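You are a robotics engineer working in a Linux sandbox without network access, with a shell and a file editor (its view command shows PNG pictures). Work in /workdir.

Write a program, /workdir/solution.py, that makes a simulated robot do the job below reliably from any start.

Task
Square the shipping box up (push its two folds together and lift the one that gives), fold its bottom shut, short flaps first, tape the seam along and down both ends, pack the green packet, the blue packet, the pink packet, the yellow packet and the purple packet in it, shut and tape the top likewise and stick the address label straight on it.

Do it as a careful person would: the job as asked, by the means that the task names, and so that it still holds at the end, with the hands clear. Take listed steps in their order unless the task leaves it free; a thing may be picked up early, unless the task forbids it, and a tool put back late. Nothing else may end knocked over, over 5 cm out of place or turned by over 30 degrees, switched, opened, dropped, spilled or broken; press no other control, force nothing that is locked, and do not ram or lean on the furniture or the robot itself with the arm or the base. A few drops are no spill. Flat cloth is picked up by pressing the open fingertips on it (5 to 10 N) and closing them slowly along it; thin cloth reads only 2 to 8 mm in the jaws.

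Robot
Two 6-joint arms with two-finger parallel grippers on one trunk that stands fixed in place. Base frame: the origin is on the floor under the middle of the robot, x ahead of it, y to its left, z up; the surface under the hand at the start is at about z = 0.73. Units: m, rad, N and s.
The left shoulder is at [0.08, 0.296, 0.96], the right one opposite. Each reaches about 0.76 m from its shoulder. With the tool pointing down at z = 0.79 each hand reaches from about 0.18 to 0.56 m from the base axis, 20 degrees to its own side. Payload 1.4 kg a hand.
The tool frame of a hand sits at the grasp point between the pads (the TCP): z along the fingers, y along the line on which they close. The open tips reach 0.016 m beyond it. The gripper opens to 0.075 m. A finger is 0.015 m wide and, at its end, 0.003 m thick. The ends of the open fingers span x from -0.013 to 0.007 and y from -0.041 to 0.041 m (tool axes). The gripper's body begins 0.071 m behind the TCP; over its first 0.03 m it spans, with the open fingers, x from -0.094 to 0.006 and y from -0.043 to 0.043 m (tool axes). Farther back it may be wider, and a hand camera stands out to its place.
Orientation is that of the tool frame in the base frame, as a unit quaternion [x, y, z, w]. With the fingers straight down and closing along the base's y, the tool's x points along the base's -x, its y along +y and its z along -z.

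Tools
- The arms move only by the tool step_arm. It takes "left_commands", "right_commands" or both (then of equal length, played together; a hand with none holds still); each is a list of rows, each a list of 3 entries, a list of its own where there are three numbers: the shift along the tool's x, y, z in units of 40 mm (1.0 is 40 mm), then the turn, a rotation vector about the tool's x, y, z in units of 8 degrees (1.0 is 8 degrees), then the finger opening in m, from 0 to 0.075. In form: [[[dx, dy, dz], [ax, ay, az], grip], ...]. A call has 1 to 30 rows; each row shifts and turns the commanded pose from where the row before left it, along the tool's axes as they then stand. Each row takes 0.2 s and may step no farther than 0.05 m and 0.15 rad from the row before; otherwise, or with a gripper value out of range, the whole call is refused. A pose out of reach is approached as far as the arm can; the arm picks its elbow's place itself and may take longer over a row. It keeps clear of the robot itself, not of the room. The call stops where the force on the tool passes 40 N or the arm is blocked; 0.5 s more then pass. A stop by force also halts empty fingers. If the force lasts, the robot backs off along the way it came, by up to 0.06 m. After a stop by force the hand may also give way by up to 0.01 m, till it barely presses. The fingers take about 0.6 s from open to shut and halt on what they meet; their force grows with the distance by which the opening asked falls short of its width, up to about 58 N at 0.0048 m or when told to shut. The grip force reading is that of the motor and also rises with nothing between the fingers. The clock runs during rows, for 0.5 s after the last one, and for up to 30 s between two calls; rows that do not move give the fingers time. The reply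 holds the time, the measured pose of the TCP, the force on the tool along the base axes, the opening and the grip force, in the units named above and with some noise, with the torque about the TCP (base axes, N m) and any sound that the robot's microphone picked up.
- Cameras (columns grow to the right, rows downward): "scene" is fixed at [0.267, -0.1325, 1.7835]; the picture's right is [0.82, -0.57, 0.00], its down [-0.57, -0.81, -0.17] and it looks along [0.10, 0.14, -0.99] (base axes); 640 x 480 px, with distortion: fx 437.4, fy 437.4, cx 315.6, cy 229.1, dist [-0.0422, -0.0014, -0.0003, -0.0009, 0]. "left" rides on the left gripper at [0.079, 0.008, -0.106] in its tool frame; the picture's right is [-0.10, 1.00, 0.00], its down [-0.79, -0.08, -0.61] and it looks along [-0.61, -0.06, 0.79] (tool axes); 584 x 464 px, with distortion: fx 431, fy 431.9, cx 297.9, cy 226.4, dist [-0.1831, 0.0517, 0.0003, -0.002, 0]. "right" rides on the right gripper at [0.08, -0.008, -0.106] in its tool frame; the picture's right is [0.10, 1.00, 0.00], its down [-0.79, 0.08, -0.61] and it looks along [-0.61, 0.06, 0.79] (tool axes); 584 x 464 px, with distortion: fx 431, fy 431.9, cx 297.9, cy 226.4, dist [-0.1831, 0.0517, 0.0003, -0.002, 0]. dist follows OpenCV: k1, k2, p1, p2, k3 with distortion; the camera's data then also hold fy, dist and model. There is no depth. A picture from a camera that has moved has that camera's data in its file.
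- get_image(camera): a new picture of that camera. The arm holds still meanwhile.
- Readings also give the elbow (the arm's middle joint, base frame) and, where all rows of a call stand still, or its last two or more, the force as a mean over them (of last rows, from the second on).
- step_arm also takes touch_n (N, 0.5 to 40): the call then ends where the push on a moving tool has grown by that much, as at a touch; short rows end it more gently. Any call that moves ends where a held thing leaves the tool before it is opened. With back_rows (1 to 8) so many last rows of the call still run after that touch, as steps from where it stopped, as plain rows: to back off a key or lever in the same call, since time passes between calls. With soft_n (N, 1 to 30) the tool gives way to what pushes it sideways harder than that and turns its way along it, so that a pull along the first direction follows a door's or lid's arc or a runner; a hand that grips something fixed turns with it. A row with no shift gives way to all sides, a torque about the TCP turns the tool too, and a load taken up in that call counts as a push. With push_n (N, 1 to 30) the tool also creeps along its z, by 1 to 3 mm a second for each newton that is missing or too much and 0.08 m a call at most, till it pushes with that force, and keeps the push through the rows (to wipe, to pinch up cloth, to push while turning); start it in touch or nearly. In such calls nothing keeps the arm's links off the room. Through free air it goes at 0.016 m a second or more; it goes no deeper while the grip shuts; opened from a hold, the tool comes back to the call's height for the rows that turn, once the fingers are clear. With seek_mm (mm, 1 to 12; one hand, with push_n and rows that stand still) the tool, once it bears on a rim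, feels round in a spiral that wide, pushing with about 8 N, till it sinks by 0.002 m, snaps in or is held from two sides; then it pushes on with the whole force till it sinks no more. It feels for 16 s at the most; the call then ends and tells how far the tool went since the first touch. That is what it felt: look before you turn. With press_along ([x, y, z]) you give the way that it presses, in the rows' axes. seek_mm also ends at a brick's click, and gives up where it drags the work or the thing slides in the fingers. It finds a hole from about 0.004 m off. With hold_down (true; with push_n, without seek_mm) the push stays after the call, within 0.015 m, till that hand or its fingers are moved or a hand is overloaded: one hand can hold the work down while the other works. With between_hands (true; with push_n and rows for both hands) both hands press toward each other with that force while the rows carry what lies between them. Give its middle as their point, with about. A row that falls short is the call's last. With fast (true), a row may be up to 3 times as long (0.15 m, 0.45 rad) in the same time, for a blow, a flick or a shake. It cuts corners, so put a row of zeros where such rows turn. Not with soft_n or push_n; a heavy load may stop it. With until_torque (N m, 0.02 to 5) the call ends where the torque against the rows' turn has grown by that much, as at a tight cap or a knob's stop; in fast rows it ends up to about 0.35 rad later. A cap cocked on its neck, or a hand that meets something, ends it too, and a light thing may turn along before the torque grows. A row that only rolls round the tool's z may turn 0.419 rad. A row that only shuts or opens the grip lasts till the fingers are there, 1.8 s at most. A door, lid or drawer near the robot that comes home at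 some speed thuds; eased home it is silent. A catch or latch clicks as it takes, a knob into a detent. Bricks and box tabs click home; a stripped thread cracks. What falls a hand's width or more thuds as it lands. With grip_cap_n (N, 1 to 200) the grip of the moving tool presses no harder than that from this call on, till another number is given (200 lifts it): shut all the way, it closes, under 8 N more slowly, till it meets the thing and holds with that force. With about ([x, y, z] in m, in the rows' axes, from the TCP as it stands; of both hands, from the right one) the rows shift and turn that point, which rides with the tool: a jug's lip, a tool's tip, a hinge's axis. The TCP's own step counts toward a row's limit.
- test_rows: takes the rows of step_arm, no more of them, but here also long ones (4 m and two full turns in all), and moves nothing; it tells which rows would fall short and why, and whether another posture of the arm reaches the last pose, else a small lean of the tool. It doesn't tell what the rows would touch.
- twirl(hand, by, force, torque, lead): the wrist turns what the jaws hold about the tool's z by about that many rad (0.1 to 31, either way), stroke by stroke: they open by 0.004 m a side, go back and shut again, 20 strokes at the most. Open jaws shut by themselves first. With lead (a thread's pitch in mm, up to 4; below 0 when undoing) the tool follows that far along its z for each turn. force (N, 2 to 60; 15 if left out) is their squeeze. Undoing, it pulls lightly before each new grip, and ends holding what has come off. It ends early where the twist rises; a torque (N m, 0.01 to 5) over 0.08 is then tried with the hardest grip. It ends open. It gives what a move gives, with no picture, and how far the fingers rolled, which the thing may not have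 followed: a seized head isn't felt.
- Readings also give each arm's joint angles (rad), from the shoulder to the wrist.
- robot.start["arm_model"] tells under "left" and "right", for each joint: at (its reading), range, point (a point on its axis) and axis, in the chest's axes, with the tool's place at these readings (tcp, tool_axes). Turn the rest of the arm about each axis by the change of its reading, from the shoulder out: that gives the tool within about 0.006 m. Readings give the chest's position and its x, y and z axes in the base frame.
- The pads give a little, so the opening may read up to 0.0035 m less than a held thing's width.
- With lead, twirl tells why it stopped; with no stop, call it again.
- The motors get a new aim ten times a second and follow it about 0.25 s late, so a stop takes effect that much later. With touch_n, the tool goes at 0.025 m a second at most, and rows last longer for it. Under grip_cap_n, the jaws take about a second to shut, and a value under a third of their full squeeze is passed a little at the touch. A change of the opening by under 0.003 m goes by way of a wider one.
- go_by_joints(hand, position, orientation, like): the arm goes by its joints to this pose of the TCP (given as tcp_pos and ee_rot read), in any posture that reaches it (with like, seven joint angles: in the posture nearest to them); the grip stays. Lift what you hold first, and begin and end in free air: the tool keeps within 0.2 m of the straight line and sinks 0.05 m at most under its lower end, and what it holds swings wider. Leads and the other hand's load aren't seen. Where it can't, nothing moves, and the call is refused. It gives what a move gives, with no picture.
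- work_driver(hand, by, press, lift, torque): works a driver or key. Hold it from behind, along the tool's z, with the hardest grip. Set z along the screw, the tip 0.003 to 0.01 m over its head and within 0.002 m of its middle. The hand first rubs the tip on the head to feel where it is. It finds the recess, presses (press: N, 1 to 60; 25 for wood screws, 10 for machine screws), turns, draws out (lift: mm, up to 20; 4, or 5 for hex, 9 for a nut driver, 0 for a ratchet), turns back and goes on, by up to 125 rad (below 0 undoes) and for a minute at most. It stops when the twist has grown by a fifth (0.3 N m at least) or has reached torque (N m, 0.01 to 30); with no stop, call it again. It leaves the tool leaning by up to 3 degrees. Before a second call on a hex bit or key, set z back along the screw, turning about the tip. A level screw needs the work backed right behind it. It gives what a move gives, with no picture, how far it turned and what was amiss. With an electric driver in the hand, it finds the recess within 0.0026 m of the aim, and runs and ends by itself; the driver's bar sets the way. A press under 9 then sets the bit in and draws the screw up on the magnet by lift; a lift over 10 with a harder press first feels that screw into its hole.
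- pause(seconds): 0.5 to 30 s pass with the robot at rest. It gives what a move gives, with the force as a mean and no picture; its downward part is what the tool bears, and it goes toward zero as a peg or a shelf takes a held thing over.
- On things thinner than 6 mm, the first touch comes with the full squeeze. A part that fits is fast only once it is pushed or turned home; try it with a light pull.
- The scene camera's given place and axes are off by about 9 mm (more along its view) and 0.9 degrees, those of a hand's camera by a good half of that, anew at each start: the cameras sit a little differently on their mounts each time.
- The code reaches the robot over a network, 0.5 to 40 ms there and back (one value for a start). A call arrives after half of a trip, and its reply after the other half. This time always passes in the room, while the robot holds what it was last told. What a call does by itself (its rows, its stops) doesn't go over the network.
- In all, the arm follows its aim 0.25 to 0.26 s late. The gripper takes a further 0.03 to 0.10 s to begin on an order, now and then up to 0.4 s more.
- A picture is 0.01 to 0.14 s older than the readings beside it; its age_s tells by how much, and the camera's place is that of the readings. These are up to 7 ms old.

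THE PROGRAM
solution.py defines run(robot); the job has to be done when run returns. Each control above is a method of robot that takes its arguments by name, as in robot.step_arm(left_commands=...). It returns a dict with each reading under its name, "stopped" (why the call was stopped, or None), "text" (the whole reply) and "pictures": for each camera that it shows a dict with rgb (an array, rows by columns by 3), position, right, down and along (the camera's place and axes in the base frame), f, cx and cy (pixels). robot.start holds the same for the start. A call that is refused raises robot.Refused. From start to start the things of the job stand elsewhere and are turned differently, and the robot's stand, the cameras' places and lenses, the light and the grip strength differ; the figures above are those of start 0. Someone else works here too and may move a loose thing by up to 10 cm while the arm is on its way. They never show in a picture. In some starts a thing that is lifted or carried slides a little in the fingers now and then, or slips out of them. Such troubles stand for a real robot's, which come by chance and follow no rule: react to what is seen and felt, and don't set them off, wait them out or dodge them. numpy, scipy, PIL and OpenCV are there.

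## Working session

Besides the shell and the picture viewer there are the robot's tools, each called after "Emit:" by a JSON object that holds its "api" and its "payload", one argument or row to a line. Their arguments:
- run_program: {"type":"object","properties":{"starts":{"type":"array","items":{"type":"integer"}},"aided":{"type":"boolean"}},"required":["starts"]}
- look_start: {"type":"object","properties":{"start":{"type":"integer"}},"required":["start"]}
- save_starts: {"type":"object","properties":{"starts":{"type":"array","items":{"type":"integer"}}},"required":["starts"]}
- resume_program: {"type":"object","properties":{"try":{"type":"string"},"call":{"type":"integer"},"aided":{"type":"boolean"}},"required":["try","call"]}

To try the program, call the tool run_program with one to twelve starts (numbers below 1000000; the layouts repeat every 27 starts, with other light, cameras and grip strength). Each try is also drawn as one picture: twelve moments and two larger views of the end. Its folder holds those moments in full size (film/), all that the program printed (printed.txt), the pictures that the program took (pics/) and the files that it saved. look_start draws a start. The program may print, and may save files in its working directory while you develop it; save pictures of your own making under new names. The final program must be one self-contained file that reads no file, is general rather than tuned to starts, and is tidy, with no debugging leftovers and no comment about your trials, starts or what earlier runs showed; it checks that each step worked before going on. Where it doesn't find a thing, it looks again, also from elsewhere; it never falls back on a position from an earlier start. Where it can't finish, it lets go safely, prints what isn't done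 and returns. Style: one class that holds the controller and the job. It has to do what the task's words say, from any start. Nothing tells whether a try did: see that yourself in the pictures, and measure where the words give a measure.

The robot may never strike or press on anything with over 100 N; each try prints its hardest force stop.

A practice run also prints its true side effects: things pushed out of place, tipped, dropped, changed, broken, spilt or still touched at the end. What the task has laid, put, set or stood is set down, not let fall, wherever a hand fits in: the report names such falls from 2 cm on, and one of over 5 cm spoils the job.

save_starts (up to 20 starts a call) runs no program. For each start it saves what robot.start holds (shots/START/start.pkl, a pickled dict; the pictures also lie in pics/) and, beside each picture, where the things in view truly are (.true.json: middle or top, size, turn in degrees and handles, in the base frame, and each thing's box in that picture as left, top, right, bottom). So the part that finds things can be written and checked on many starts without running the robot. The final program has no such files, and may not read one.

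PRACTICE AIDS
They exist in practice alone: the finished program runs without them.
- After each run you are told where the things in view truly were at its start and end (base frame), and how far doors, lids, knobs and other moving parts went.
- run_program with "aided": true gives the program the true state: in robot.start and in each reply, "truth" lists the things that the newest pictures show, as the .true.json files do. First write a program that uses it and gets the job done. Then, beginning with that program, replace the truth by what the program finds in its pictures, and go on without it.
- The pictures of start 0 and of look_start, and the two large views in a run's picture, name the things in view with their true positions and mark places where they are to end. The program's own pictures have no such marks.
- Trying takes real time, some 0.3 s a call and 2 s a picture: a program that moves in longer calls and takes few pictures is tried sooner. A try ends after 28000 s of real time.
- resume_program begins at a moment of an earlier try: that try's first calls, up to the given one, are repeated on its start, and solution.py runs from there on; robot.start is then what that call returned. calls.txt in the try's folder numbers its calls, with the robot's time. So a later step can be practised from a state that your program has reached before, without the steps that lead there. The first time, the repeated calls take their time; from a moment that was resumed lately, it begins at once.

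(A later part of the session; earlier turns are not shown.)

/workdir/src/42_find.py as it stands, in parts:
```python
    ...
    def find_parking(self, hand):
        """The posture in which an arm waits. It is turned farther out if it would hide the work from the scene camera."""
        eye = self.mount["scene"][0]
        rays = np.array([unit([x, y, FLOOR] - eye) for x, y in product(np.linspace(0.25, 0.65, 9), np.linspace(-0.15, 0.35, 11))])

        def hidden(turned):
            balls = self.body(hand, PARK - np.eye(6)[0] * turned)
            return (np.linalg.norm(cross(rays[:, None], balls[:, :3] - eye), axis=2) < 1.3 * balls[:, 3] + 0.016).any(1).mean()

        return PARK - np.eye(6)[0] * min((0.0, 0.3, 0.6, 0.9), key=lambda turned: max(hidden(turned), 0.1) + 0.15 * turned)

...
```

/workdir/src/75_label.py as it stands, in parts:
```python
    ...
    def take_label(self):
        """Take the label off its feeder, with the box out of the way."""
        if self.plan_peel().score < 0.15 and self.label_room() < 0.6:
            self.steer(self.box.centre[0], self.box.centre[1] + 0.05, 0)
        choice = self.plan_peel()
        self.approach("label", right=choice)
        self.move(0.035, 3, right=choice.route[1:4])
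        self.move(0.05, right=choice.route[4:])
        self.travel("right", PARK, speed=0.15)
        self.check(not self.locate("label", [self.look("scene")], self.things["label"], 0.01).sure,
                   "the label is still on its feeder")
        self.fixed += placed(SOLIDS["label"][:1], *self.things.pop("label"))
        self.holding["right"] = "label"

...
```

```bash
cd /workdir && sed -i 's/(0.0, 0.3, 0.6, 0.9), key=lambda turned/(0.0, 0.35, 0.7, 1.05), key=lambda turned/' src/42_find.py && sed -i 's/self.travel("right", PARK, speed=0.15)/self.travel("right", self.parking["right"], speed=0.15)/' src/75_label.py; sed -n '/def start_tape/,/def cut_tape/p' src/65_tape.py; F='s/T box[^g]*skew/T/; s/ stopped in.*//'; echo 221; awk '/^#156 SIGHT/{f=1} /^#161 SETBACK/{f=0} f' runs/067_start221/log.txt | sed "$F" | cut -c1-170; awk '/^#296 SIGHT/{f=1} /^#302/{f=0} f' runs/067_start221/log.txt | sed "$F" | cut -c1-170; echo 217;  awk '/^#172 SIGHT/{f=1} /^#193 SETBACK/{f=0} f' runs/067_start217/log.txt | grep -v " see " | sed "$F" | cut -c1-170
```

```text
    def start_tape(self, tail):
        """Roll the tape up the near wall and round its edge. Returns what was heard on the wall and on the top."""
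        self.move(0.08, left=[self.tape_route()[0], self.roller_way(-END - 0.014, 0.025 - tail, 0, -90)])
        near = self.roll_tape(0.03, (-END - 0.014, -tail, 0, -90), (-END, -tail, 0, -90),
                              *[(-END, -tail, 0, -90, WALL_PRESS)] * 4,
                              (-END, -0.017, 0, -90, WALL_PRESS))
        wall = self.roller()[0] + ROLLER_RADIUS
        top = self.roll_tape(0.05, (wall, -0.017, 0, -90), (wall - 0.002, 0.014, 0, -90), (wall + 0.014, 0.002, 0))
        return near, top + self.roll_tape(0.04, (wall + 0.014, 0, 0), (wall + 0.014, 0, 0, 0, TOP_PRESS))

    def change_hold(self, hold):
        """Take the right hand off the seam and on to another hold. As it lets up, its wrist turns away from the gun."""
        tips, tool = self.tips("right"), self.target("right")[1]
        tool = about(Z, 10) @ tool @ about(Y, -7)
        self.move(0.12, right=[touch(tips, tool), touch(tips + Z * 0.02, tool), hold.route[0],
                               self.bear_down("right", hold.route[1], HOLD_PRESS)])

    def tape_seam(self):
        """Roll the tape up the near wall, along the seam and down the far wall, and cut it. The right hand holds the box.

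        Under pressure the roller would jump at the box's edges and leave gaps, so it is lifted round them.
        """
        self.travel("left", self.posture("left", *self.tape_route()[0][:2]), speed=0.15)
        self.sight_gun(0.0)
        self.check(self.find_veer() > 0.15, "the gun has slid in the jaws")
        tail, hold = TAILS[self.upper_end()], self.plan_hold()
        try:
            near, top = self.start_tape(tail)
        except Halted:  # the robot finds the gun too near the hand that holds the flaps
            self.hold_down = None
            raise
        self.check(self.roller()[2] > -0.005, "the roller didn't get onto the box")
        with suppress(Halted):  # the robot may stop the gun short of its other arm
            self.roll_tape(0.05, (-0.06, 0, 0, 0, TOP_PRESS))
        top += self.sounds
        self.check("rip" in top, "the tape doesn't take")
        self.springy, self.hold_down = False, None
        self.resync()
        self.sight_gun(0.007)
        with suppress(Halted):
            self.roll_tape(0.05, (self.roller()[0] + 0.003, 0, 0, 0, TOP_PRESS))
        top, level = top + self.sounds, self.roller()[2] - ROLLER_RADIUS
        self.change_hold(hold)
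        top += self.roll_tape(0.05, (0, 0, -10, 0, TOP_PRESS), (0.06, 0, -25, 0, TOP_PRESS), (0.085, 0, LAST_TILT, 0, TOP_PRESS))
        last = END - 0.012 - (self.roller()[0] - 0.085)
        top += self.roll_tape(0.03, (last, 0, LAST_TILT, 0, TOP_PRESS))
        far = self.roll_tape(0.05, (last, level, LAST_TILT), (END + 0.018, level, LAST_TILT),
                             (END + 0.004, level - 0.014, LAST_TILT, 90))
        far += self.roll_tape(0.04, (END, level - 0.014, LAST_TILT, 90), (END, level - 0.014, LAST_TILT, 90, WALL_PRESS))
        self.check(self.roller()[2] < level + 0.005, "the roller didn't get over the far edge")
        far += self.roll_tape(0.03, (END, -tail, LAST_TILT, 90, WALL_PRESS))
        cut = self.cut_tape(tail)
        self.move(0.08, left=self.tape_route()[-2:])
        self.move(0.12, right=hold.route[::-1])
        self.check("rip" in near and "rip" in far + cut and top.count("rip") >= 6 and "snap" not in top + far,
                   "the tape has a gap")
        self.check(self.sight_gun(0.007) < 0.02, "the tape has run off the seam")

    def ready_gun(self):
        self.stow_gun(self.box.centre[1] + 0.32)
        self.check(self.ready_grasp().score > 0.2, "the gun doesn't lie ready")

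    def find_veer(self):
        """Let the gun veer as far as its reach needs. Returns the room that it then has."""
        rooms = {}
        for self.veer in (0, 3, 6, 9):
            rooms[self.veer] = min(self.tape_room(), 0.8)
        self.veer = max(rooms, key=rooms.get)
        return rooms[self.veer]

    def aim_tape(self):
        """See where the box has got to under the hand that holds it, and that the gun can follow its seam."""
        views = self.peek("left", self.seam()[0] + Z * 0.005, 0.3)
        self.check(self.follow("box", views + [self.look("scene")], 0.0)[0] > 0.25, "the box isn't in sight")
        if self.find_veer() < 0.3:
            self.hold_down = None
            raise Setback("the seam is out of the gun's reach")

    def seal(self):
        """Shut the long flaps of the upper end over the short ones and tape them."""
        if not self.hold_down:
            self.veer = 0
            self.fold_short()
            choices = self.bring_box([0.3, 0.03, 15], [0.47, 0.22, 50], ((0.37, 0.06, 29), (0.425, 0.08, 32))[self.upper_end()],
                                     lambda: min(self.tape_room(), self.label_room() if self.upper_end() else np.inf),
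                                     lambda: dict(self.plan_long(), hold=self.plan_hold()))
            self.ready_gun()
            self.fold_long({hand: choices[hand] for hand in ("right", "left")})
        self.aim_tape()
        self.ready_gun()
        self.take_gun(self.ready_grasp())
        self.tape_seam()
221
#156 SIGHT shift 11.4 turned -2.5 true piv 0.5 roller off [-5. -2.  2.]
#157   start_tape 382.5 |l [0.203 0.046 1.096] e[-1.  1.  5.] 0.8d F[ 2. -4. -2.] g21.9/53  
#157       T 90 91 91 51 90 gun slip [-4. -1.  0.]
#158   start_tape 387.4 |l [0.217 0.054 1.105] e[2. 0. 0.] 0.8d F[ 4.  5. -0.] g21.9/53  heard: rip, rip
#158       T 90 91 91 51 90 gun slip [-5.  2.  1.]
#159   start_tape 390.2 |l [0.241 0.069 1.139] e[ 1. -2.  3.] 1.0d F[-2.  1. -0.] g21.9/53  
#159       T 90 91 91 51 90 gun slip [-3. -2.  1.]
#160   start_tape 392.0 |l [0.238 0.072 1.13 ] e[-1.  1. -4.] 0.8d F[-0. -1. -6.] g21.9/53  
#160       T 90 91 91 51 90 gun slip [-5. -1.  0.]
#161   tape_seam 393.5 |l [0.274 0.096 1.132] e[-3. -2. -2.] 1.6d F[ 1. -1. -6.] g21.9/53  
#161       T 90 91 91 47 90 gun slip [-5. -0.  0.] roller [-67.   2.  10.]
#296 SIGHT shift 16.5 turned -4.4 true piv -0.0 roller off [-4. -2. -0.]
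#297   start_tape 753.9 |l [0.241 0.001 1.095] e[-0.  1.  5.] 0.9d F[ 1. -3. -1.] g21.7/53  
#297       T 88 90 91 90 90 gun slip [-4. -0. -0.]
#298   start_tape 758.8 |l [0.252 0.008 1.107] e[-1.  0.  4.] 1.2d F[ 6.  3. -1.] g21.7/53  heard: rip, rip
#298       T 88 90 91 90 90 gun slip [-4.  3. -1.]
#299   start_tape 761.6 |l [0.277 0.021 1.136] e[ 0. -3.  2.] 1.0d F[-2.  2.  1.] g21.7/53  
#299       T 88 90 91 90 90 gun slip [-4. -0. -0.]
#300   start_tape 763.3 |l [0.275 0.023 1.128] e[-1. -1. -4.] 0.7d F[-2.  1. -5.] g21.7/53  heard: rip
#300       T 88 90 91 90 90 gun slip [-6. -1. -1.]
#301   tape_seam 764.8 |l [0.311 0.046 1.129] e[-4. -5. -3.] 1.3d F[-3.  4. -4.] g21.7/53  heard: rip
#301       T 88 90 91 90 90 gun slip [-6.  0. -1.] roller [-69.   0.   8.]
#303 SIGHT shift 1.7 turned 0.0 true piv -0.4 roller off [-6.  1. -2.]
#304   tape_seam 767.0 |l [0.307 0.047 1.129] e[-3. -1. -4.] 0.8d F[-2.  2. -5.] g21.7/53  
#304       T 88 90 91 90 90 gun slip [-6. -2. -2.] roller [-70.   3.   8.]
#305   change_hold 770.7 |r [0.453 0.057 0.929] e[-1. -2.  0.] 0.5d F[ -0.  -0. -14.] g0.0/41  
#305       T 88 90 91 90 90 gun slip [-6. -2. -1.]
#306   tape_seam 777.2 |l [0.528 0.199 1.106] e[-3. -1.  1.] 0.2d F[ 3. -0. -4.] g21.7/54  heard: rip, rip, rip, rip
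#306       T 88 90 91 90 90 gun slip [-5.  2. -2.] roller [68.  1.  8.]
#307   tape_seam 778.9 |l [0.572 0.234 1.083] e[-3.  2.  1.] 1.7d F[ 4. -1. -3.] g21.7/54  heard: rip
#307       T 88 90 91 90 90 gun slip [-3.  1. -2.] roller [88.  2.  9.]
#308   tape_seam 780.2 |l [0.592 0.247 1.083] e[-1.  1.  1.] 1.9d F[ 4. -0. -3.] g21.7/54  heard: rip
#308       T 88 90 91 90 90 gun slip [-4.  1. -2.] roller [113.   1.   9.]
#309   tape_seam 783.0 |l [0.618 0.265 1.055] e[-1.  1.  3.] 1.7d F[-1. -0. -1.] g21.7/53  
#309       T 88 90 91 90 90 gun slip [-4. -2. -2.] roller [143.   0. -19.]
#310   tape_seam 784.5 |l [0.612 0.26  1.051] e[-4. -2. -1.] 1.0d F[-7. -3. -1.] g21.7/53  heard: rip
#310       T 88 90 91 90 90 gun slip [-6. -4.  0.] roller [129.   2. -17.]
#311   tape_seam 786.5 |l [0.612 0.259 1.02 ] e[-4. -3.  6.] 1.0d F[-7. -2. -3.] g21.7/53  heard: rip
#311       T 88 90 91 90 90 gun slip [-6. -2. -1.] roller [129.   1. -48.]
#312   tape_seam 789.4 |l [0.557 0.218 1.064] e[-0. -0.  6.] 1.2d F[-4. -1. -2.] g21.7/52  heard: snap
#312       T 88 90 91 90 90 gun slip [-4. -3. -0.] roller [138.  -2. -50.]
#313   tape_seam 791.3 |l [0.571 0.23  1.136] e[-2.  1.  8.] 2.4d F[-2.  0. -2.] g21.7/53  
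#313       T 88 90 91 90 90 gun slip [-4. -0. -3.] roller [162.  -1.  20.]
#314   tape_seam 793.5 |r [0.45  0.057 0.948] e[-3. -2. -3.] 0.9d F[-1. -1. -1.] g0.0/41  
#314       T 88 90 91 90 90 gun slip [-4. -0. -3.] roller [162.  -1.  20.]
#316 SIGHT shift 3.1 turned 0.0 true piv -0.0 roller off [-4. -0. -3.]
#316 STEP 3 laying the tape gun down t=794 cpu=176
#317   travel 799.3 |r [ 0.263 -0.401  1.071] e[-2. -1. -3.] 0.2d F[-1.  0.  1.] g0.0/41  
#318   travel 805.9 |l [0.369 0.699 0.83 ] e[-5.  4.  6.] 0.7d F[ 2. -0. -2.] g21.7/53  
#319   lay_gun 807.4 |l [0.368 0.696 0.775] e[-6.  1.  4.] 0.7d F[ 1. -0. -2.] g21.7/53  
#319       T  gun slip [-3.  0.  0.]
#320   lay_gun 808.9 |l [0.367 0.697 0.756] e[-6.  2.  3.] 0.7d F[ 1. -0. -2.] g21.7/53  
#320       T  gun slip [-2.  1.  1.]
#321   lay_gun 809.9 |l [0.368 0.696 0.754] e[-6.  0.  1.] 0.7d F[ 1. -0. -2.] g21.7/53  
#322   lay_gun 811.4 |l [0.367 0.696 0.754] e[-7.  0.  0.] 0.6d F[ 1. -0. -2.] g49.7/0  
#323   lay_gun 812.9 |l [0.372 0.696 0.823] e[-3. -0. -1.] 0.5d F[ 0. -0. -0.] g49.7/0  
#324   travel 817.5 |l [0.258 0.403 1.074] e[-3. -0.  1.] 0.4d F[ 1.  0. -1.] g49.7/0  
#324 STEP 4 turning the box over t=818 cpu=177
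#325     see box 1 0.0 SURE merit 2.30 seen 1.00 off [-0. -2.  0.] err [ 1. -0.  0.] rot[ 0. -0. -0.] skew 90/88
#325       T 88 90 91 90 90
#325 SPOT roll_box 0.91 [  0.39   0.16 107.  ] room 1.28 {'left': 1.0, 'right': 0.91} 1.1s
#325 APPROACH carry_box box left 1.00 [ 0.  0. 20.] right 0.91 [-21.7   28.02  28.84]
#326   travel 824.2 |l [0.314 0.211 0.87 ] e[-4.  1. -1.] 0.6d F[ 3. -3. -1.] g0.1/40  
#327   travel 829.7 |r [ 0.456 -0.008  0.863] e[-1. -5. -6.] 2.0d F[ 0.  1. -0.] g74.5/0  
#328     see box 1 0.0 SURE merit 2.34 seen 1.00 off [-1. -1.  0.] err [-0. -1.  0.] rot[ 0. -0. -0.] skew 90/88
#329   carry_box 833.1 |l [0.334 0.192 0.873] e[2. 2. 1.] 0.7d F[ 6. -9. -2.] g0.1/40 |r [0.441 0.014 0.864] e[-2. -4. -5.] 0.5d F[-4.  7. -1.] g74.5/0  
#329       T 88 -0 0 0 1
#330   carry_box 838.3 |l [0.362 0.264 0.856] e[ 2.  6. -2.] 2.7d F[ 1. -9. -0.] g0.1/40 |r [0.411 0.063 0.86 ] e[-11.  -1.  -0.] 2.0d F[-1.  6.  0.] g75.0/1  
#330       T 88 -0 0 0 1
#331   carry_box 840.4 |l [0.35  0.284 0.86 ] e[-3.  2.  2.] 0.4d F[ 1. -2. -2.] g0.1/40 |r [0.428 0.039 0.859] e[-1. -1. -2.] 0.3d F[-0. -0.  0.] g74.6/0  
#331       T 88 -0 0 0 1
#332     see box 1 0.0 SURE merit 2.14 seen 0.99 off [-2. -1.  0.] err [ 2. -4.  0.] rot[-2. -1.  1.] skew 90/88
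#332     see box 1 0.0 no merit 0.67 seen 0.89 off [23. -2.  0.] err [ 27. -59.  13.] rot[ 44. -79.  19.] skew 90/88
#332       T 88 -0 0 0 1 bl[ 138. -161.    8.] -1/0 pi[  41. -166.    5.] -55/0
#332 SPOT roll_box 1.00 [  0.379   0.222 115.847] room 1.02 {'right': 1.0, 'left': 1.0} 1.5s
#332 APPROACH carry_box box right 1.00 [ 65.77 -18.46  39.68] left 1.00 [-57.43 -18.01 -41.07]
#333   travel 846.5 |r [0.405 0.034 0.858] e[-3. -1. -5.] 0.5d F[-0. -1. -0.] g0.2/40  
#334   travel 852.8 |l [0.328 0.274 0.855] e[-3. -1. -1.] 0.5d F[ 2. -2.  1.] g75.0/0  
#335     see box 1 0.0 SURE merit 2.36 seen 0.96 off [-2.  4.  0.] err [-0. -0.  0.] rot[-2. -1. -0.] skew 90/88
#336   carry_box 856.8 |l [0.335 0.254 0.856] e[-4. -1.  0.] 0.2d F[ 5. -8.  1.] g75.0/0 |r [0.393 0.06  0.859] e[-4. -2. -4.] 0.5d F[-2.  7. -0.] g0.2/40  
#336       T 88 0 0 0 1
#337   carry_box 861.8 |l [0.34  0.322 0.81 ] e[-1.  3.  4.] 0.3d F[ 5. -9. -2.] g75.0/0 |r [0.413 0.134 0.809] e[-3. -1.  2.] 0.8d F[-4.  5.  1.] g0.2/40  
#337       T 88 0 0 0 1
#338   carry_box 864.0 |l [0.329 0.344 0.806] e[-1.  2.  0.] 0.5d F[ 0. -2. -1.] g75.0/0 |r [0.426 0.109 0.805] e[-2. -3. -2.] 0.4d F[-0. -0.  1.] g0.2/40  
#338       T 88 0 0 0 1
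#339     see box 1 0.0 SURE merit 2.51 seen 0.98 off [-0.  3.  0.] err [-3. -1. -0.] rot[-0.  0.  0.] skew 90/88
#339     see box 1 0.0 no merit 0.91 seen 0.91 off [7. 3. 0.] err [ 12. -60.  71.] rot[ 37. -82.  -0.] skew 90/88
#339       T 88 0 0 0 1
#339 STEP 5 packing the green packet t=864 cpu=189
#340     see box 1 0.0 SURE merit 2.53 seen 0.97 off [0. 0. 0.] err [-3. -1. -0.] rot[-0.  0.  0.] skew 90/88
#340       T 88 0 0 0 1
#340 SPOT bring_box 1.00 [ 0.351  0.122 73.844] room 1.01 {'right': 1.0, 'left': 1.0} 1.5s
#340 APPROACH steer box left 1.00 [0. 0.]
#341   travel 875.2 |l [0.337 0.308 0.96 ] e[-5.  4.  1.] 0.4d F[-0. -1. -1.] g39.8/0  
#342     see box 1 0.0 SURE merit 2.49 seen 0.90 off [1. 0. 0.] err [-2. -0. -0.] rot[-0.  0.  0.] skew 90/88
#343   steer 877.7 |l [0.337 0.307 0.912] e[-5.  3. -2.] 0.4d F[-0. -1. -0.] g39.8/0  
#343       T 88 0 0 0 1
#344   steer 879.2 |l [0.337 0.307 0.911] e[-5.  3. -3.] 0.3d F[-0. -1. -0.] g2.6/53  
#344       T 88 0 0 -0 1
#345   steer 882.3 |l [0.256 0.151 0.914] e[-12.   5.  -0.] 2.4d F[ 1. -1. -2.] g2.6/53  
#345       T 88 0 0 3 1
#346   steer 883.7 |l [0.262 0.147 0.914] e[-5.  1. -0.] 0.6d F[ 0. -0.  0.] g39.6/0  
#346       T 88 0 0 1 1
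#347   steer 884.8 |l [0.265 0.145 0.961] e[-2. -1.  2.] 0.2d F[0. 0. 1.] g39.6/0  
#347       T 88 0 0 1 1
#348     see box 1 0.0 SURE merit 1.86 seen 0.32 off [ 3. 10.  0.] err [17. -4. -0.] rot[-0.  0.  2.] skew 90/88
#348     see box 1 0.0 no merit -0.26 seen 0.28 off [-0.  0.  0.] err [42. 89. -0.] rot[ -0.   0. -48.] skew 90/88
#348     see box 1 0.0 no merit 0.41 seen 0.32 off [2. 1. 0.] err [30. 38. -0.] rot[ -0.   0. -26.] skew 90/88
#348     see box 1 0.01 SURE merit 2.52 seen 0.27 off [-19.  16.   0.] err [-4.  1. -0.] rot[-0.  0.  2.] skew 90/88
#348     see box 1 0.01 no merit 0.04 seen 0.29 off [-12. -39.   0.] err [30. 49. -0.] rot[ -0.   0. -49.] skew 90/88
#348     see box 1 0.01 no merit 0.66 seen 0.31 off [-19. -31.   0.] err [ 9.  6. -0.] rot[ -0.   0. -25.] skew 90/88
#349   travel 889.4 |l [0.26  0.405 1.076] e[-1.  1.  3.] 0.7d F[ 0.  0. -1.] g39.6/0  
#350   travel 896.2 |r [ 0.259 -0.4    1.072] e[-6.  0. -1.] 0.2d F[ 1. -0. -1.] g0.2/40  
#351     see box 1 0.0 SURE merit 2.25 seen 1.00 off [3. 3. 0.] err [-2.  2. -0.] rot[-0. -0.  0.] skew 90/88
#351     see box 1 0.0 no merit 0.27 seen 1.00 off [ 6. -3.  0.] err [47. 83. -0.] rot[ -0.   0. -48.] skew 90/88
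#351     see box 1 0.0 no merit 0.69 seen 1.00 off [12. 30.  0.] err [39. 65. -0.] rot[ -0.  -0. -15.] skew 90/88
#351       T 88 0 0 1 1
#351 PLACE green left held 0 0.37 [ 3.916  0.839 -0.441  0.007  0.013 48.     4.02  11.272 -0.051  0.017]
< truncated lines 212-523 >
... 90
#505   travel 1335.0 |l [0.323 0.207 1.063] e[-2. -2.  4.] 0.6d F[-1.  2.  2.] g0.1/41  
#508     see box 2 0.0 SURE merit 2.76 seen 0.42 off [ 0. -4.  0.] err [-3. -3. -0.] rot[-0.  0. -0.] skew 90/88
#508 VEER 0 room 1.19
#508 APPROACH take_gun gun left 1.39 
#509   travel 1340.1 |l [0.369 0.696 0.828] e[-4.  2.  3.] 1.0d F[ 0. -1. -1.] g50.0/0  
#512     see gun 2 0.0 SURE merit 2.35 seen 0.44 off [ 2. -2.  0.] err [ 3. -1.  0.] 0
#512     see box 1 0.0 SURE merit 2.43 seen 0.35 off [-1. -1.  0.] err [-4. -4. -0.] rot[-0.  0. -0.] skew 90/88
#513   take_gun 1343.3 |l [0.367 0.696 0.757] e[-6.  1.  2.] 0.7d F[ 1. -1. -2.] g50.0/0  
#513       T 88 92 90 90 90
#514   take_gun 1345.2 |l [0.366 0.696 0.754] e[-7.  1. -0.] 0.7d F[ 1. -1. -2.] g21.9/54  
#514       T 88 92 90 90 90
#515   take_gun 1347.2 |l [0.361 0.697 0.817] e[-5.  0.  2.] 0.3d F[ 0. -1. -1.] g21.9/53  
#515       T 88 92 90 90 90 gun slip [-2. -1. -1.]
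#516   travel 1360.1 |l [0.358 0.18  1.052] e[-1. -1.  6.] 1.3d F[ 2. -1. -2.] g21.9/53  
#517   travel 1362.8 |l [0.271 0.015 1.088] e[-4. -5.  0.] 0.5d F[-3.  4.  1.] g21.9/53  
#519 SIGHT shift 4.5 turned -0.8 true piv 1.3 roller off [-3. -2.  5.]
#520   start_tape 1366.4 |l [0.272 0.019 1.015] e[-3. -3.  1.] 0.6d F[-3.  3.  2.] g21.9/53  
#520       T 88 92 90 90 90 gun slip [-3. -0.  1.]
#521   start_tape 1371.2 |l [0.287 0.03  1.023] e[2. 1. 4.] 2.2d F[3. 5. 1.] g21.9/53  heard: rip, rip
#521       T 88 92 90 90 90 gun slip [-4.  3.  1.]
#522   start_tape 1373.9 |l [0.314 0.049 1.051] e[1. 0. 1.] 1.2d F[-3.  3.  0.] g21.9/53  
#522       T 88 92 90 90 90 gun slip [-4. -0.  0.]
#523   start_tape 1375.6 |l [0.312 0.047 1.044] e[-2. -1. -4.] 0.7d F[-6.  6. -4.] g21.9/53  heard: rip
#523       T 88 92 90 90 90 gun slip [-6. -2. -0.]
#524   tape_seam 1377.2 |l [0.341 0.069 1.046] e[-7. -3. -2.] 1.1d F[-4.  5. -4.] g21.9/53  heard: rip
#524       T 88 92 90 90 90 gun slip [-4.  0. -0.] roller [-70.   3.  10.]
#526 SIGHT shift 1.1 turned 0.0 true piv 0.8 roller off [-5.  0.  2.]
#527   tape_seam 1379.2 |l [0.338 0.068 1.045] e[-5. -0. -2.] 0.9d F[-4.  4. -4.] g21.9/53  
#527       T 88 92 90 90 90 gun slip [-5. -2.  0.] roller [-72.   5.   9.]
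#528   change_hold 1382.7 |r [0.483 0.076 0.843] e[-1. -4. -1.] 0.7d F[ -0.   0. -13.] g0.0/41  
#528       T 88 92 90 90 90 gun slip [-5. -2.  0.]
#529   tape_seam 1389.1 |l [0.559 0.221 1.023] e[-5. -1.  3.] 0.7d F[ 3. -0. -4.] g21.9/53  heard: rip, rip, rip, rip
#529       T 88 92 90 90 90 gun slip [-4.  0. -0.] roller [66.  3. 10.]
#530   tape_seam 1390.8 |l [0.604 0.25  0.999] e[-4. -2.  2.] 1.8d F[ 3.  0. -3.] g21.9/53  heard: rip
#530       T 88 92 90 90 90 gun slip [-4. -0. -1.] roller [86.  1. 10.]
#531   tape_seam 1392.3 |l [0.627 0.266 0.999] e[-2. -1.  3.] 2.4d F[ 3.  0. -3.] g21.9/53  heard: rip
#531       T 88 92 90 90 90 gun slip [-4.  1. -1.] roller [115.   0.   9.]
#532   tape_seam 1395.1 |l [0.652 0.283 0.977] e[-1. -0.  9.] 2.1d F[-1.  0. -1.] g21.9/53  
#532       T 88 92 90 90 90 gun slip [-4. -1. -0.] roller [144.  -1. -13.]
#533   tape_seam 1396.6 |l [0.647 0.279 0.965] e[-2. -2. -3.] 0.5d F[-7. -3.  0.] g21.9/53  heard: rip
#533       T 88 92 90 90 90 gun slip [-5. -4.  2.] roller [133.   1. -20.]
#534   tape_seam 1398.3 |l [0.647 0.279 0.946] e[-2. -1.  8.] 0.5d F[-7. -3. -1.] g21.9/53  heard: rip
#534       T 88 92 90 90 90 gun slip [-5. -3.  1.] roller [134.   1. -40.]
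#535   tape_seam 1401.1 |l [0.589 0.243 0.981] e[-0.  4. -0.] 1.5d F[-4. -2. -3.] g21.9/53  heard: snap, rip, snap
#535       T 88 92 90 90 90 gun slip [-4. -4.  1.] roller [141.   2. -48.]
#536   tape_seam 1402.8 |l [0.605 0.252 1.049] e[-1.  1.  6.] 2.5d F[-2.  0. -2.] g21.9/53  
#536       T 88 92 90 90 90 gun slip [-2. -2. -0.] roller [163.  -1.  19.]
#537   tape_seam 1404.7 |r [0.48  0.076 0.859] e[-4. -4. -8.] 1.3d F[-1. -1. -0.] g0.0/40  
#537       T 88 92 90 90 90 gun slip [-3. -2. -1.] roller [163.  -1.  19.]
#539 SIGHT shift 2.8 turned 0.0 true piv 0.8 roller off [-2. -2.  1.]
#539 STEP 11 laying the tape gun down t=1406 cpu=409
#540   travel 1410.7 |r [ 0.264 -0.402  1.074] e[-0. -2. -0.] 0.4d F[-0.  0.  0.] g0.0/41  
#541   travel 1417.1 |l [0.362 0.7   0.833] e[-5.  4.  7.] 1.2d F[ 1. -1. -3.] g21.9/53  
#542   lay_gun 1418.7 |l [0.362 0.698 0.777] e[-5.  2.  5.] 0.6d F[ 1. -0. -3.] g21.9/53  
#542       T  gun slip [-0. -1. -2.]
#543   lay_gun 1420.2 |l [0.363 0.699 0.763] e[-4.  3.  9.] 1.0d F[ 1. -1. -3.] g21.9/53  
#543       T  gun slip [-0.  0. -1.]
#544   lay_gun 1421.1 |l [0.365 0.696 0.761] e[-4. -0.  6.] 1.0d F[ 1. -0. -3.] g21.9/53  
#545   lay_gun 1422.7 |l [0.363 0.697 0.759] e[-5.  0.  4.] 0.6d F[ 1. -1. -3.] g49.7/0  
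#546   lay_gun 1424.2 |l [0.365 0.695 0.826] e[-3. -2.  1.] 0.5d F[-0. -1. -1.] g49.7/0  
#547   travel 1428.8 |l [0.256 0.402 1.073] e[-6. -1. -0.] 0.9d F[ 1. -0. -2.] g49.7/0  
#547 STEP 12 sticking the label t=1429 cpu=410
#548     see box 1 0.0 SURE merit 2.50 seen 1.00 off [2. 3. 0.] err [-1.  0. -0.] rot[ 0. -0.  0.] skew 90/88
#548       T 88 92 90 90 90 pu[ -4. -38.  42.] -88/0
#548 APPROACH take_label label right 0.97 [42.69]
#549   travel 1435.9 |r [ 0.329 -0.101  0.811] e[-3. -4. -2.] 0.7d F[ 0. -0. -0.] g44.6/0  
#552     see label 2 0.0 SURE merit 2.69 seen 0.88 off [-0.  0.  0.] err [ 0. -0.  0.] 0
#552     see box 1 0.0 SURE merit 2.45 seen 1.00 off [2. 1. 0.] err [1. 1. 0.] rot[-0.  0.  0.] skew 90/88
#553   take_label 1440.7 |r [ 0.363 -0.094  0.826] e[ 8.  3. 12.] 3.6d F[-0. -0. -4.] g0.3/53  
#553       T 88 92 90 90 90
#554   take_label 1444.0 |r [ 0.376 -0.098  0.945] e[-0. -2. -0.] 0.4d F[-0.  0.  0.] g0.2/52  
#554       T 88 92 90 90 90
#555   travel 1447.8 |r [ 0.262 -0.399  1.076] e[-3.  1.  3.] 0.7d F[ 1.  0. -1.] g0.3/53  
#556     see label 1 0.01 no merit 0.15 seen 1.00 off [24. 12.  0.] err [ 143.  329. -229.] 27
#556 APPROACH stick_label box right 1.00 [40.]
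#557   travel 1453.0 |r [0.388 0.161 0.961] e[-4.  2. -4.] 0.6d F[ 2.  1. -1.] g0.2/53  
#558     see box 1 0.0 SURE merit 2.28 seen 0.46 off [-1. -2.  0.] err [-2. -1. -0.] rot[-0. -0.  1.] skew 90/88
#559   stick_label 1457.7 |r [0.358 0.135 0.859] e[-0. -0.  2.] 0.7d F[ 0.  0. -1.] g0.3/53  
#559       T 88 92 90 90 90 label in hand [  2. -24.  46.] yaw -55 tilt 2 la[ -3.  39. 112.] -90/2
#560   travel 1460.3 |l [0.423 0.184 0.872] e[-5. -2. -1.] 0.3d F[-0.  1.  2.] g39.9/0  
#561   stick_label 1461.1 |l [0.424 0.185 0.873] e[-4. -1. -1.] 0.4d F[-1.  1.  2.] g39.9/0  
#561       T 88 92 90 90 90 label in hand [  2. -23.  46.] yaw -55 tilt 2 la[ -3.  39. 112.] -90/2
#562   stick_label 1463.6 |l [0.424 0.185 0.854] e[-3. -1.  4.] 0.5d F[-0. -0. -6.] g39.8/0  
#562       T 88 92 90 90 90 label in hand [  2. -25.  45.] yaw -55 tilt 0 la[ -3.  39. 110.] -90/0
#563   stick_label 1464.9 |r [0.36  0.135 0.86 ] e[-2. -3. -4.] 0.5d F[ 1.  0. -1.] g16.4/0  
#563       T 88 92 90 90 90 la[ -4.  40. 108.] -90/0
#564   stick_label 1467.5 |r [0.32  0.108 0.913] e[-1. -1. -1.] 0.4d F[0. 0. 0.] g16.4/0  
#564       T 88 92 90 90 90 la[ -7.  39. 100.] -90/0
#565   travel 1474.6 |r [ 0.262 -0.4    1.075] e[-3. -1.  1.] 0.7d F[ 0.  0. -0.] g16.4/0  
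#566   stick_label 1476.5 |l [0.424 0.184 0.873] e[-3. -2. -1.] 0.5d F[-0.  1.  1.] g39.7/0  
#566       T 88 92 90 90 90 la[-7. 39. 98.] -90/0
#567   stick_label 1477.5 |l [0.401 0.169 0.874] e[-2.  0.  0.] 0.4d F[-0. -0. -0.] g39.7/0  
#567       T 88 92 90 90 90 la[-7. 39. 98.] -90/0
#568   stick_label 1480.0 |l [0.401 0.17  0.854] e[-2.  1.  4.] 1.0d F[-0. -1. -8.] g39.6/0  
#568       T 88 92 90 90 90 la[-6. 39. 98.] -90/0
#569   stick_label 1481.9 |l [0.402 0.167 0.875] e[-1. -1.  1.] 0.8d F[-0.  0.  0.] g39.7/0  
#569       T 88 92 90 90 90 la[-6. 39. 98.] -90/0
#570   stick_label 1482.8 |l [0.379 0.155 0.872] e[-3.  0. -2.] 0.4d F[-1.  0.  0.] g39.7/0  
#570       T 88 92 90 90 90 la[-6. 39. 98.] -90/0
#571   stick_label 1485.4 |l [0.379 0.155 0.854] e[-3.  1.  4.] 0.6d F[ 0. -1. -7.] g39.6/0  
#571       T 88 92 90 90 90 la[-6. 39. 98.] -90/0
#572   stick_label 1487.3 |l [0.381 0.152 0.872] e[-1. -3. -1.] 0.3d F[-0.  1.  2.] g39.7/0  
#572       T 88 92 90 90 90 la[-6. 39. 98.] -90/0
#573   stick_label 1488.0 |l [0.364 0.142 0.871] e[-1. -1. -3.] 0.2d F[-0.  1.  1.] g39.7/0  
#573       T 88 92 90 90 90 la[-6. 39. 98.] -90/0
#574   stick_label 1490.6 |l [0.363 0.143 0.854] e[-2. -1.  4.] 0.6d F[ 0. -0. -7.] g39.6/0  
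#574       T 88 92 90 90 90 la[-6. 39. 98.] -90/0
#575   stick_label 1492.5 |l [0.365 0.142 0.876] e[-1. -2.  2.] 0.6d F[0. 0. 0.] g39.7/0  
#575       T 88 92 90 90 90 la[-6. 39. 98.] -90/0
#576   stick_label 1494.0 |l [0.439 0.197 0.876] e[-1.  3.  2.] 0.6d F[-0. -1. -1.] g39.7/0  
#576       T 88 92 90 90 90 la[-6. 39. 98.] -90/0
#577   stick_label 1496.6 |l [0.439 0.198 0.854] e[-0.  3.  4.] 0.7d F[-0. -1. -8.] g39.6/0  
#577       T 88 92 90 90 90 la[-6. 39. 98.] -90/0
#578   stick_label 1498.5 |l [0.438 0.198 0.873] e[-1.  3. -1.] 0.4d F[-0. -0.  0.] g39.7/0  
#578       T 88 92 90 90 90 la[-6. 39. 98.] -90/0
#579     see label 1 0.0 SURE merit 2.22 seen 0.62 off [-6. -7.  0.] err [-1. -0. -0.] -0
#579     see box 1 0.0 SURE merit 2.33 seen 0.55 off [1. 0. 0.] err [ 1.  2. -0.] rot[-0.  0.  0.] skew 90/88
#579       T 88 92 90 90 90 la[-7. 39. 98.] -90/0
#579 STEP 13 putting the gun back t=1498 cpu=419
#580     see box 1 0.0 SURE merit 2.10 seen 0.78 off [1. 0. 0.] err [ 1.  2. -0.] rot[-0.  0.  0.] skew 90/88
#581   travel 1502.2 |l [0.257 0.403 1.072] e[-5. -0. -1.] 0.6d F[ 1.  0. -1.] g39.7/0  
#582     see box 1 0.0 SURE merit 2.17 seen 1.00 off [-1. -1.  0.] err [-0.  0. -0.] rot[0. 0. 0.] skew 90/88
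#584   travel 1506.3 |l [0.424 0.592 0.971] e[-4.  1.  2.] 0.8d F[ 1. -0. -1.] g39.7/0  
#586     see gun 2 0.0 SURE merit 2.05 seen 0.57 off [-1. -2.  0.] err [1. 2. 0.] 1
#586     see box 1 0.0 SURE merit 2.17 seen 1.00 off [-1. -1.  0.] err [-0.  0. -0.] rot[ 0. -0.  0.] skew 90/88
#586       T 88 92 90 90 90 la[-7. 39. 98.] -90/0
#586 APPROACH take_gun gun left 1.00 [20.]
#587   travel 1512.8 |l [0.361 0.7   0.827] e[-4.  2.  3.] 0.5d F[ 0. -1. -1.] g49.9/0  
#590     see gun 2 0.0 SURE merit 2.05 seen 0.54 off [-3. -1.  0.] err [-0.  3.  0.] 2
#590     see box 1 0.0 SURE merit 2.04 seen 1.00 off [ 1. -0.  0.] 
#591   take_gun 1515.7 |l [0.361 0.698 0.758] e[-5.  0.  4.] 0.8d F[-0. -1. -2.] g49.9/0  
#592   take_gun 1517.4 |l [0.36  0.697 0.754] e[-5. -2.  0.] 0.3d F[-0. -1. -1.] g21.7/53  
#593   take_gun 1519.4 |l [0.357 0.699 0.816] e[-4. -1.  2.] 0.3d F[-0. -0.  0.] g21.7/52  
#593       T  gun slip [-1. -0. -1.]
#594   travel 1521.3 |l [0.406 0.511 0.824] e[-4. -3. -0.] 0.3d F[0. 0. 0.] g21.7/54  
#595   lay_gun 1522.8 |l [0.406 0.512 0.773] e[-4. -2.  3.] 0.3d F[ 1.  0. -3.] g21.7/53  
#595       T 88 92 90 90 90 gun slip [-1. -3. -0.]
#596   lay_gun 1524.4 |l [0.405 0.513 0.754] e[-5. -1.  2.] 0.4d F[ 0.  0. -3.] g21.7/53  
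#596       T 88 92 90 90 90 gun slip [-2. -3. -1.]
#597   lay_gun 1525.3 |l [0.405 0.515 0.754] e[-6. -0.  2.] 0.5d F[ 1.  0. -2.] g21.7/53  
#597       T 88 92 90 90 90
#598   lay_gun 1526.8 |l [0.406 0.516 0.755] e[-4.  1.  2.] 0.7d F[ 0. -0. -2.] g50.0/0  
#598       T 88 92 90 90 90
#599   lay_gun 1528.4 |l [0.409 0.516 0.823] e[-2.  1.  0.] 0.5d F[-0. -0.  1.] g50.0/0  
#599       T 88 92 90 90 90
#600     see box 1 0.0 SURE merit 2.09 seen 1.00 off [1. 0. 0.] err [ 1.  1. -0.] rot[0. 0. 0.] skew 90/88
#601   travel 1531.0 |l [0.259 0.406 1.073] e[-3.  2. -0.] 0.9d F[-0. -1. -0.] g50.0/0  
#602     see box 1 0.0 SURE merit 2.05 seen 1.00 off [1. 0. 0.] err [ 1.  1. -0.] rot[0. 0. 0.] skew 90/88
#602       T 88 92 90 90 90 la[-7. 39. 98.] -90/0
#602 STEP 14 clearing the hands t=1531 cpu=422
#602 END t=1531 cpu=422
217
#172 SIGHT shift 17.9 turned -5.4 true piv -0.6 roller off [-5. -0.  0.]
#173   start_tape 407.0 |l [ 0.2   -0.015  1.071] e[ -2.   8. -16.] 4.5d F[ 2. -4.  2.] g22.0/53
#173       T 92 90 90 86 83 gun slip [-4. -0.  2.]
#174   heed_stop 407.7 |l [ 0.201 -0.015  1.071] e[ 0. -0.  1.] 0.3d F[-0. -0. -0.] g22.0/53  
#174       T 92 90 90 86 83 gun slip [-4.  0.  2.]
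#175   heed_stop 408.5 |r [0.423 0.089 0.949] e[3. 3. 8.] 1.6d F[-0.  0. -1.] g54.8/0  
#175       T 92 90 90 81 75 gun slip [-4.  0.  2.]
#176   heed_stop 410.7 |r [0.415 0.076 0.932] e[6. 2. 1.] 1.9d F[ -1.  -2. -11.] g54.7/0  
#176       T 91 90 90 90 89 gun slip [-4.  0.  2.]
#177   start_tape 415.1 |l [ 0.225 -0.012  1.1  ] e[10.  5. -0.] 3.3d F[3. 3. 0.] g22.0/53  heard: rip
#177       T 91 90 90 90 89 gun slip [-5.  3.  2.]
#178   start_tape 417.9 |l [0.258 0.004 1.132] e[ 2. -0.  1.] 0.5d F[-1.  0. -0.] g22.0/53  
#178       T 91 90 90 90 89 gun slip [-6.  0.  1.]
#179   start_tape 419.6 |l [0.256 0.004 1.126] e[-1. -0. -3.] 0.9d F[ 0. -0. -6.] g22.0/53  heard: snap, rip
#179       T 91 90 90 90 90 gun slip [-7. -3.  0.]
#180   tape_seam 420.8 |l [0.279 0.015 1.127] e[-3. -2. -3.] 1.4d F[-0.  1. -6.] g22.0/53  heard: rip
#180       T 91 90 90 90 90 gun slip [-6. -1. -0.] roller [-68.   1.   9.]
#182 SIGHT shift 1.6 turned 0.0 true piv -0.9 roller off [-6. -1. -2.]
#183   tape_seam 422.9 |l [0.276 0.014 1.127] e[-1. -1. -2.] 0.9d F[-0.  1. -6.] g22.0/54  
#183       T 91 90 90 90 90 gun slip [-6. -4.  1.] roller [-70.   1.  10.]
#184   change_hold 427.2 |r [ 0.372 -0.015  0.928] e[ 1.  0. -0.] 0.5d F[ -0.  -0. -15.] g0.0/38  
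#184       T 91 90 90 90 90 gun slip [-6. -4.  0.]
#185   tape_seam 433.6 |l [0.51  0.141 1.103] e[-1. -1.  1.] 0.6d F[ 3. -0. -5.] g22.0/53  heard: rip, rip, rip
#185       T 91 90 90 90 90 gun slip [-6.  1. -2.] roller [70. -1.  7.]
#186   tape_seam 435.3 |l [0.559 0.169 1.08 ] e[ 2. -0.  0.] 2.4d F[ 3.  0. -5.] g22.0/53  heard: rip, rip
#186       T 91 90 90 90 90 gun slip [-5.  2. -3.] roller [92. -2.  7.]
#187   tape_seam 436.6 |l [0.574 0.18  1.078] e[ 1. -0. -1.] 1.8d F[ 3. -0. -4.] g22.0/53  
#187       T 91 90 90 90 90 gun slip [-5.  1. -3.] roller [109.  -1.   7.]
#188   tape_seam 439.4 |l [0.605 0.2   1.061] e[ 1.  2. 10.] 2.5d F[ 0. -1.  1.] g22.0/52  
#188       T 91 90 90 90 90 gun slip [-5. -1. -2.] roller [148.   0. -12.]
#189   tape_seam 440.9 |l [0.602 0.195 1.051] e[ 2. -1.  0.] 1.8d F[-9. -1. -4.] g22.0/54  heard: rip
#189       T 91 90 90 90 90 gun slip [-6. -5. -0.] roller [141.  -3. -20.]
#190   tape_seam 442.9 |l [0.601 0.195 1.015] e[ 1. -1.  2.] 1.2d F[-8. -2. -2.] g22.0/53  
#190       T 91 90 90 90 90 gun slip [-7. -3. -0.] roller [139.  -1. -55.]
#191   tape_seam 445.6 |l [0.544 0.158 1.063] e[5. 2. 8.] 2.3d F[-4. -1. -3.] g22.0/53  heard: snap
#191       T 91 90 90 90 90 gun slip [-5. -5.  0.] roller [147.  -4. -49.]
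#192   tape_seam 447.5 |l [0.558 0.167 1.131] e[1. 1. 6.] 1.7d F[-0. -0. -1.] g22.0/53  
#192       T 91 90 90 90 90 gun slip [-4. -0. -3.] roller [162.  -1.  20.]
#193   tape_seam 449.7 |r [ 0.37  -0.014  0.951] e[-1.  1.  0.] 1.5d F[ 0. -0. -1.] g0.0/39  
#193       T 91 90 90 90 90 gun slip [-4. -0. -3.] roller [162.  -1.  20.]
```

```bash
cd /workdir; grep -n "doesn't take" -r src | head; grep -n "hold_down\|keep_hold" -r src | head -30
```

```text
src/65_tape.py:110:        self.check("rip" in top, "the tape doesn't take")
src/80_job.py:4:    def recover(self, keep_hold=False):
src/80_job.py:6:        if not keep_hold or self.hold_down and np.linalg.norm(self.pose("right")[0] - self.hold_down.place) > 0.03:
src/80_job.py:7:            self.hold_down = None
src/80_job.py:19:        if self.springy and not self.hold_down:
src/80_job.py:38:                    self.recover(keep_hold=count != 4)
src/55_flaps.py:176:        self.hold_down = hold
src/20_move.py:120:        if self.hold_down and not self.push["right"].any():
src/20_move.py:121:            self.move(0.06, right=self.hold_down)
src/20_move.py:183:        return HANDS[:1] if self.hold_down else HANDS
src/65_tape.py:104:            self.hold_down = None
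src/65_tape.py:111:        self.springy, self.hold_down = False, None
src/65_tape.py:150:            self.hold_down = None
src/65_tape.py:155:        if not self.hold_down:
src/10_arm.py:24:        self.hold_down = None  # the waypoint at which the right hand keeps the long flaps shut
```

```bash
cd /workdir; cat dev/mk.py; cat dev/ed.py; grep -n "def find_parking" -A40 src/*.py | head -80
```

```text
#!/usr/bin/env python3
"""mk.py [exp.py] [runs/X/ck_NN.pkl | runs/X@call] [stop=N] | final"""
import sys,glob,pickle,base64,zlib
src=''.join(open(f).read() for f in sorted(glob.glob('/workdir/src/*.py')))
saved=''; extra=''
for a in sys.argv[1:]:
    if a.endswith('.py'): extra+=open(a).read()
    elif a.startswith('stop='): extra+='\nSTOP=%s\n'%a[5:]
    elif a!='final':
        if '@' in a:
            R,n=a.split('@'); n=int(n); d=pickle.load(open(R+'/ck_end.pkl','rb')); rec=[r for r in pickle.load(open(R+'/rec.pkl','rb')) if r['n']<=n]
            d.update(rec[-1]['snap']); d['state']=[x for x in rec if 'left_tcp_pos' in x['reply']][-1]['reply']
        else: d=pickle.load(open(a,'rb'))
        saved=base64.b64encode(zlib.compress(pickle.dumps(d))).decode(); print('resume at call',d['calls'])
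if 'final' not in sys.argv: src=src.split('\n\ndef run(robot)')[0]+open('/workdir/dev/harness.py').read()+extra+'\nSAVED=%r\n'%saved
compile(src,'s','exec'); open('/workdir/solution.py','w').write(src)
import glob
def sub(f,a,b,n=1):
    f=glob.glob('/workdir/src/%s*'%f)[0]; s=open(f).read(); assert s.count(a)>=1,(f,a); assert n is None or s.count(a)==n,(f,a,s.count(a)); open(f,'w').write(s.replace(a,b))
def cut(f,a,z,b):
    "replace from a up to (not including) z"
    f=glob.glob('/workdir/src/%s*'%f)[0]; s=open(f).read(); i=s.index(a); k=s.index(z,i+1) if z else len(s); open(f,'w').write(s[:i]+b+s[k:])
src/42_find.py:169:    def find_parking(self, hand):
src/42_find.py-170-        """The posture in which an arm waits. It is turned farther out if it would hide the work from the scene camera."""
src/42_find.py-171-        eye = self.mount["scene"][0]
src/42_find.py-172-        rays = np.array([unit([x, y, FLOOR] - eye) for x, y in product(np.linspace(0.25, 0.65, 9), np.linspace(-0.15, 0.35, 11))])
src/42_find.py-173-
src/42_find.py-174-        def hidden(turned):
src/42_find.py-175-            balls = self.body(hand, PARK - np.eye(6)[0] * turned)
src/42_find.py-176-            return (np.linalg.norm(cross(rays[:, None], balls[:, :3] - eye), axis=2) < 1.3 * balls[:, 3] + 0.016).any(1).mean()
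src/42_find.py-177-
src/42_find.py-178-        return PARK - np.eye(6)[0] * min((0.0, 0.35, 0.7, 1.05), key=lambda turned: max(hidden(turned), 0.1) + 0.15 * turned)
src/42_find.py-179-
src/42_find.py-180-    def park(self, *hands):
src/42_find.py-181-        """Move some hands, or both, out of the way, unless they are holding the flaps."""
src/42_find.py-182-        for hand in sorted(set(hands or HANDS) & set(self.free_hands()), key=lambda hand: -self.pose(hand)[0][2]):
src/42_find.py-183-            self.travel(hand, self.parking[hand])
```

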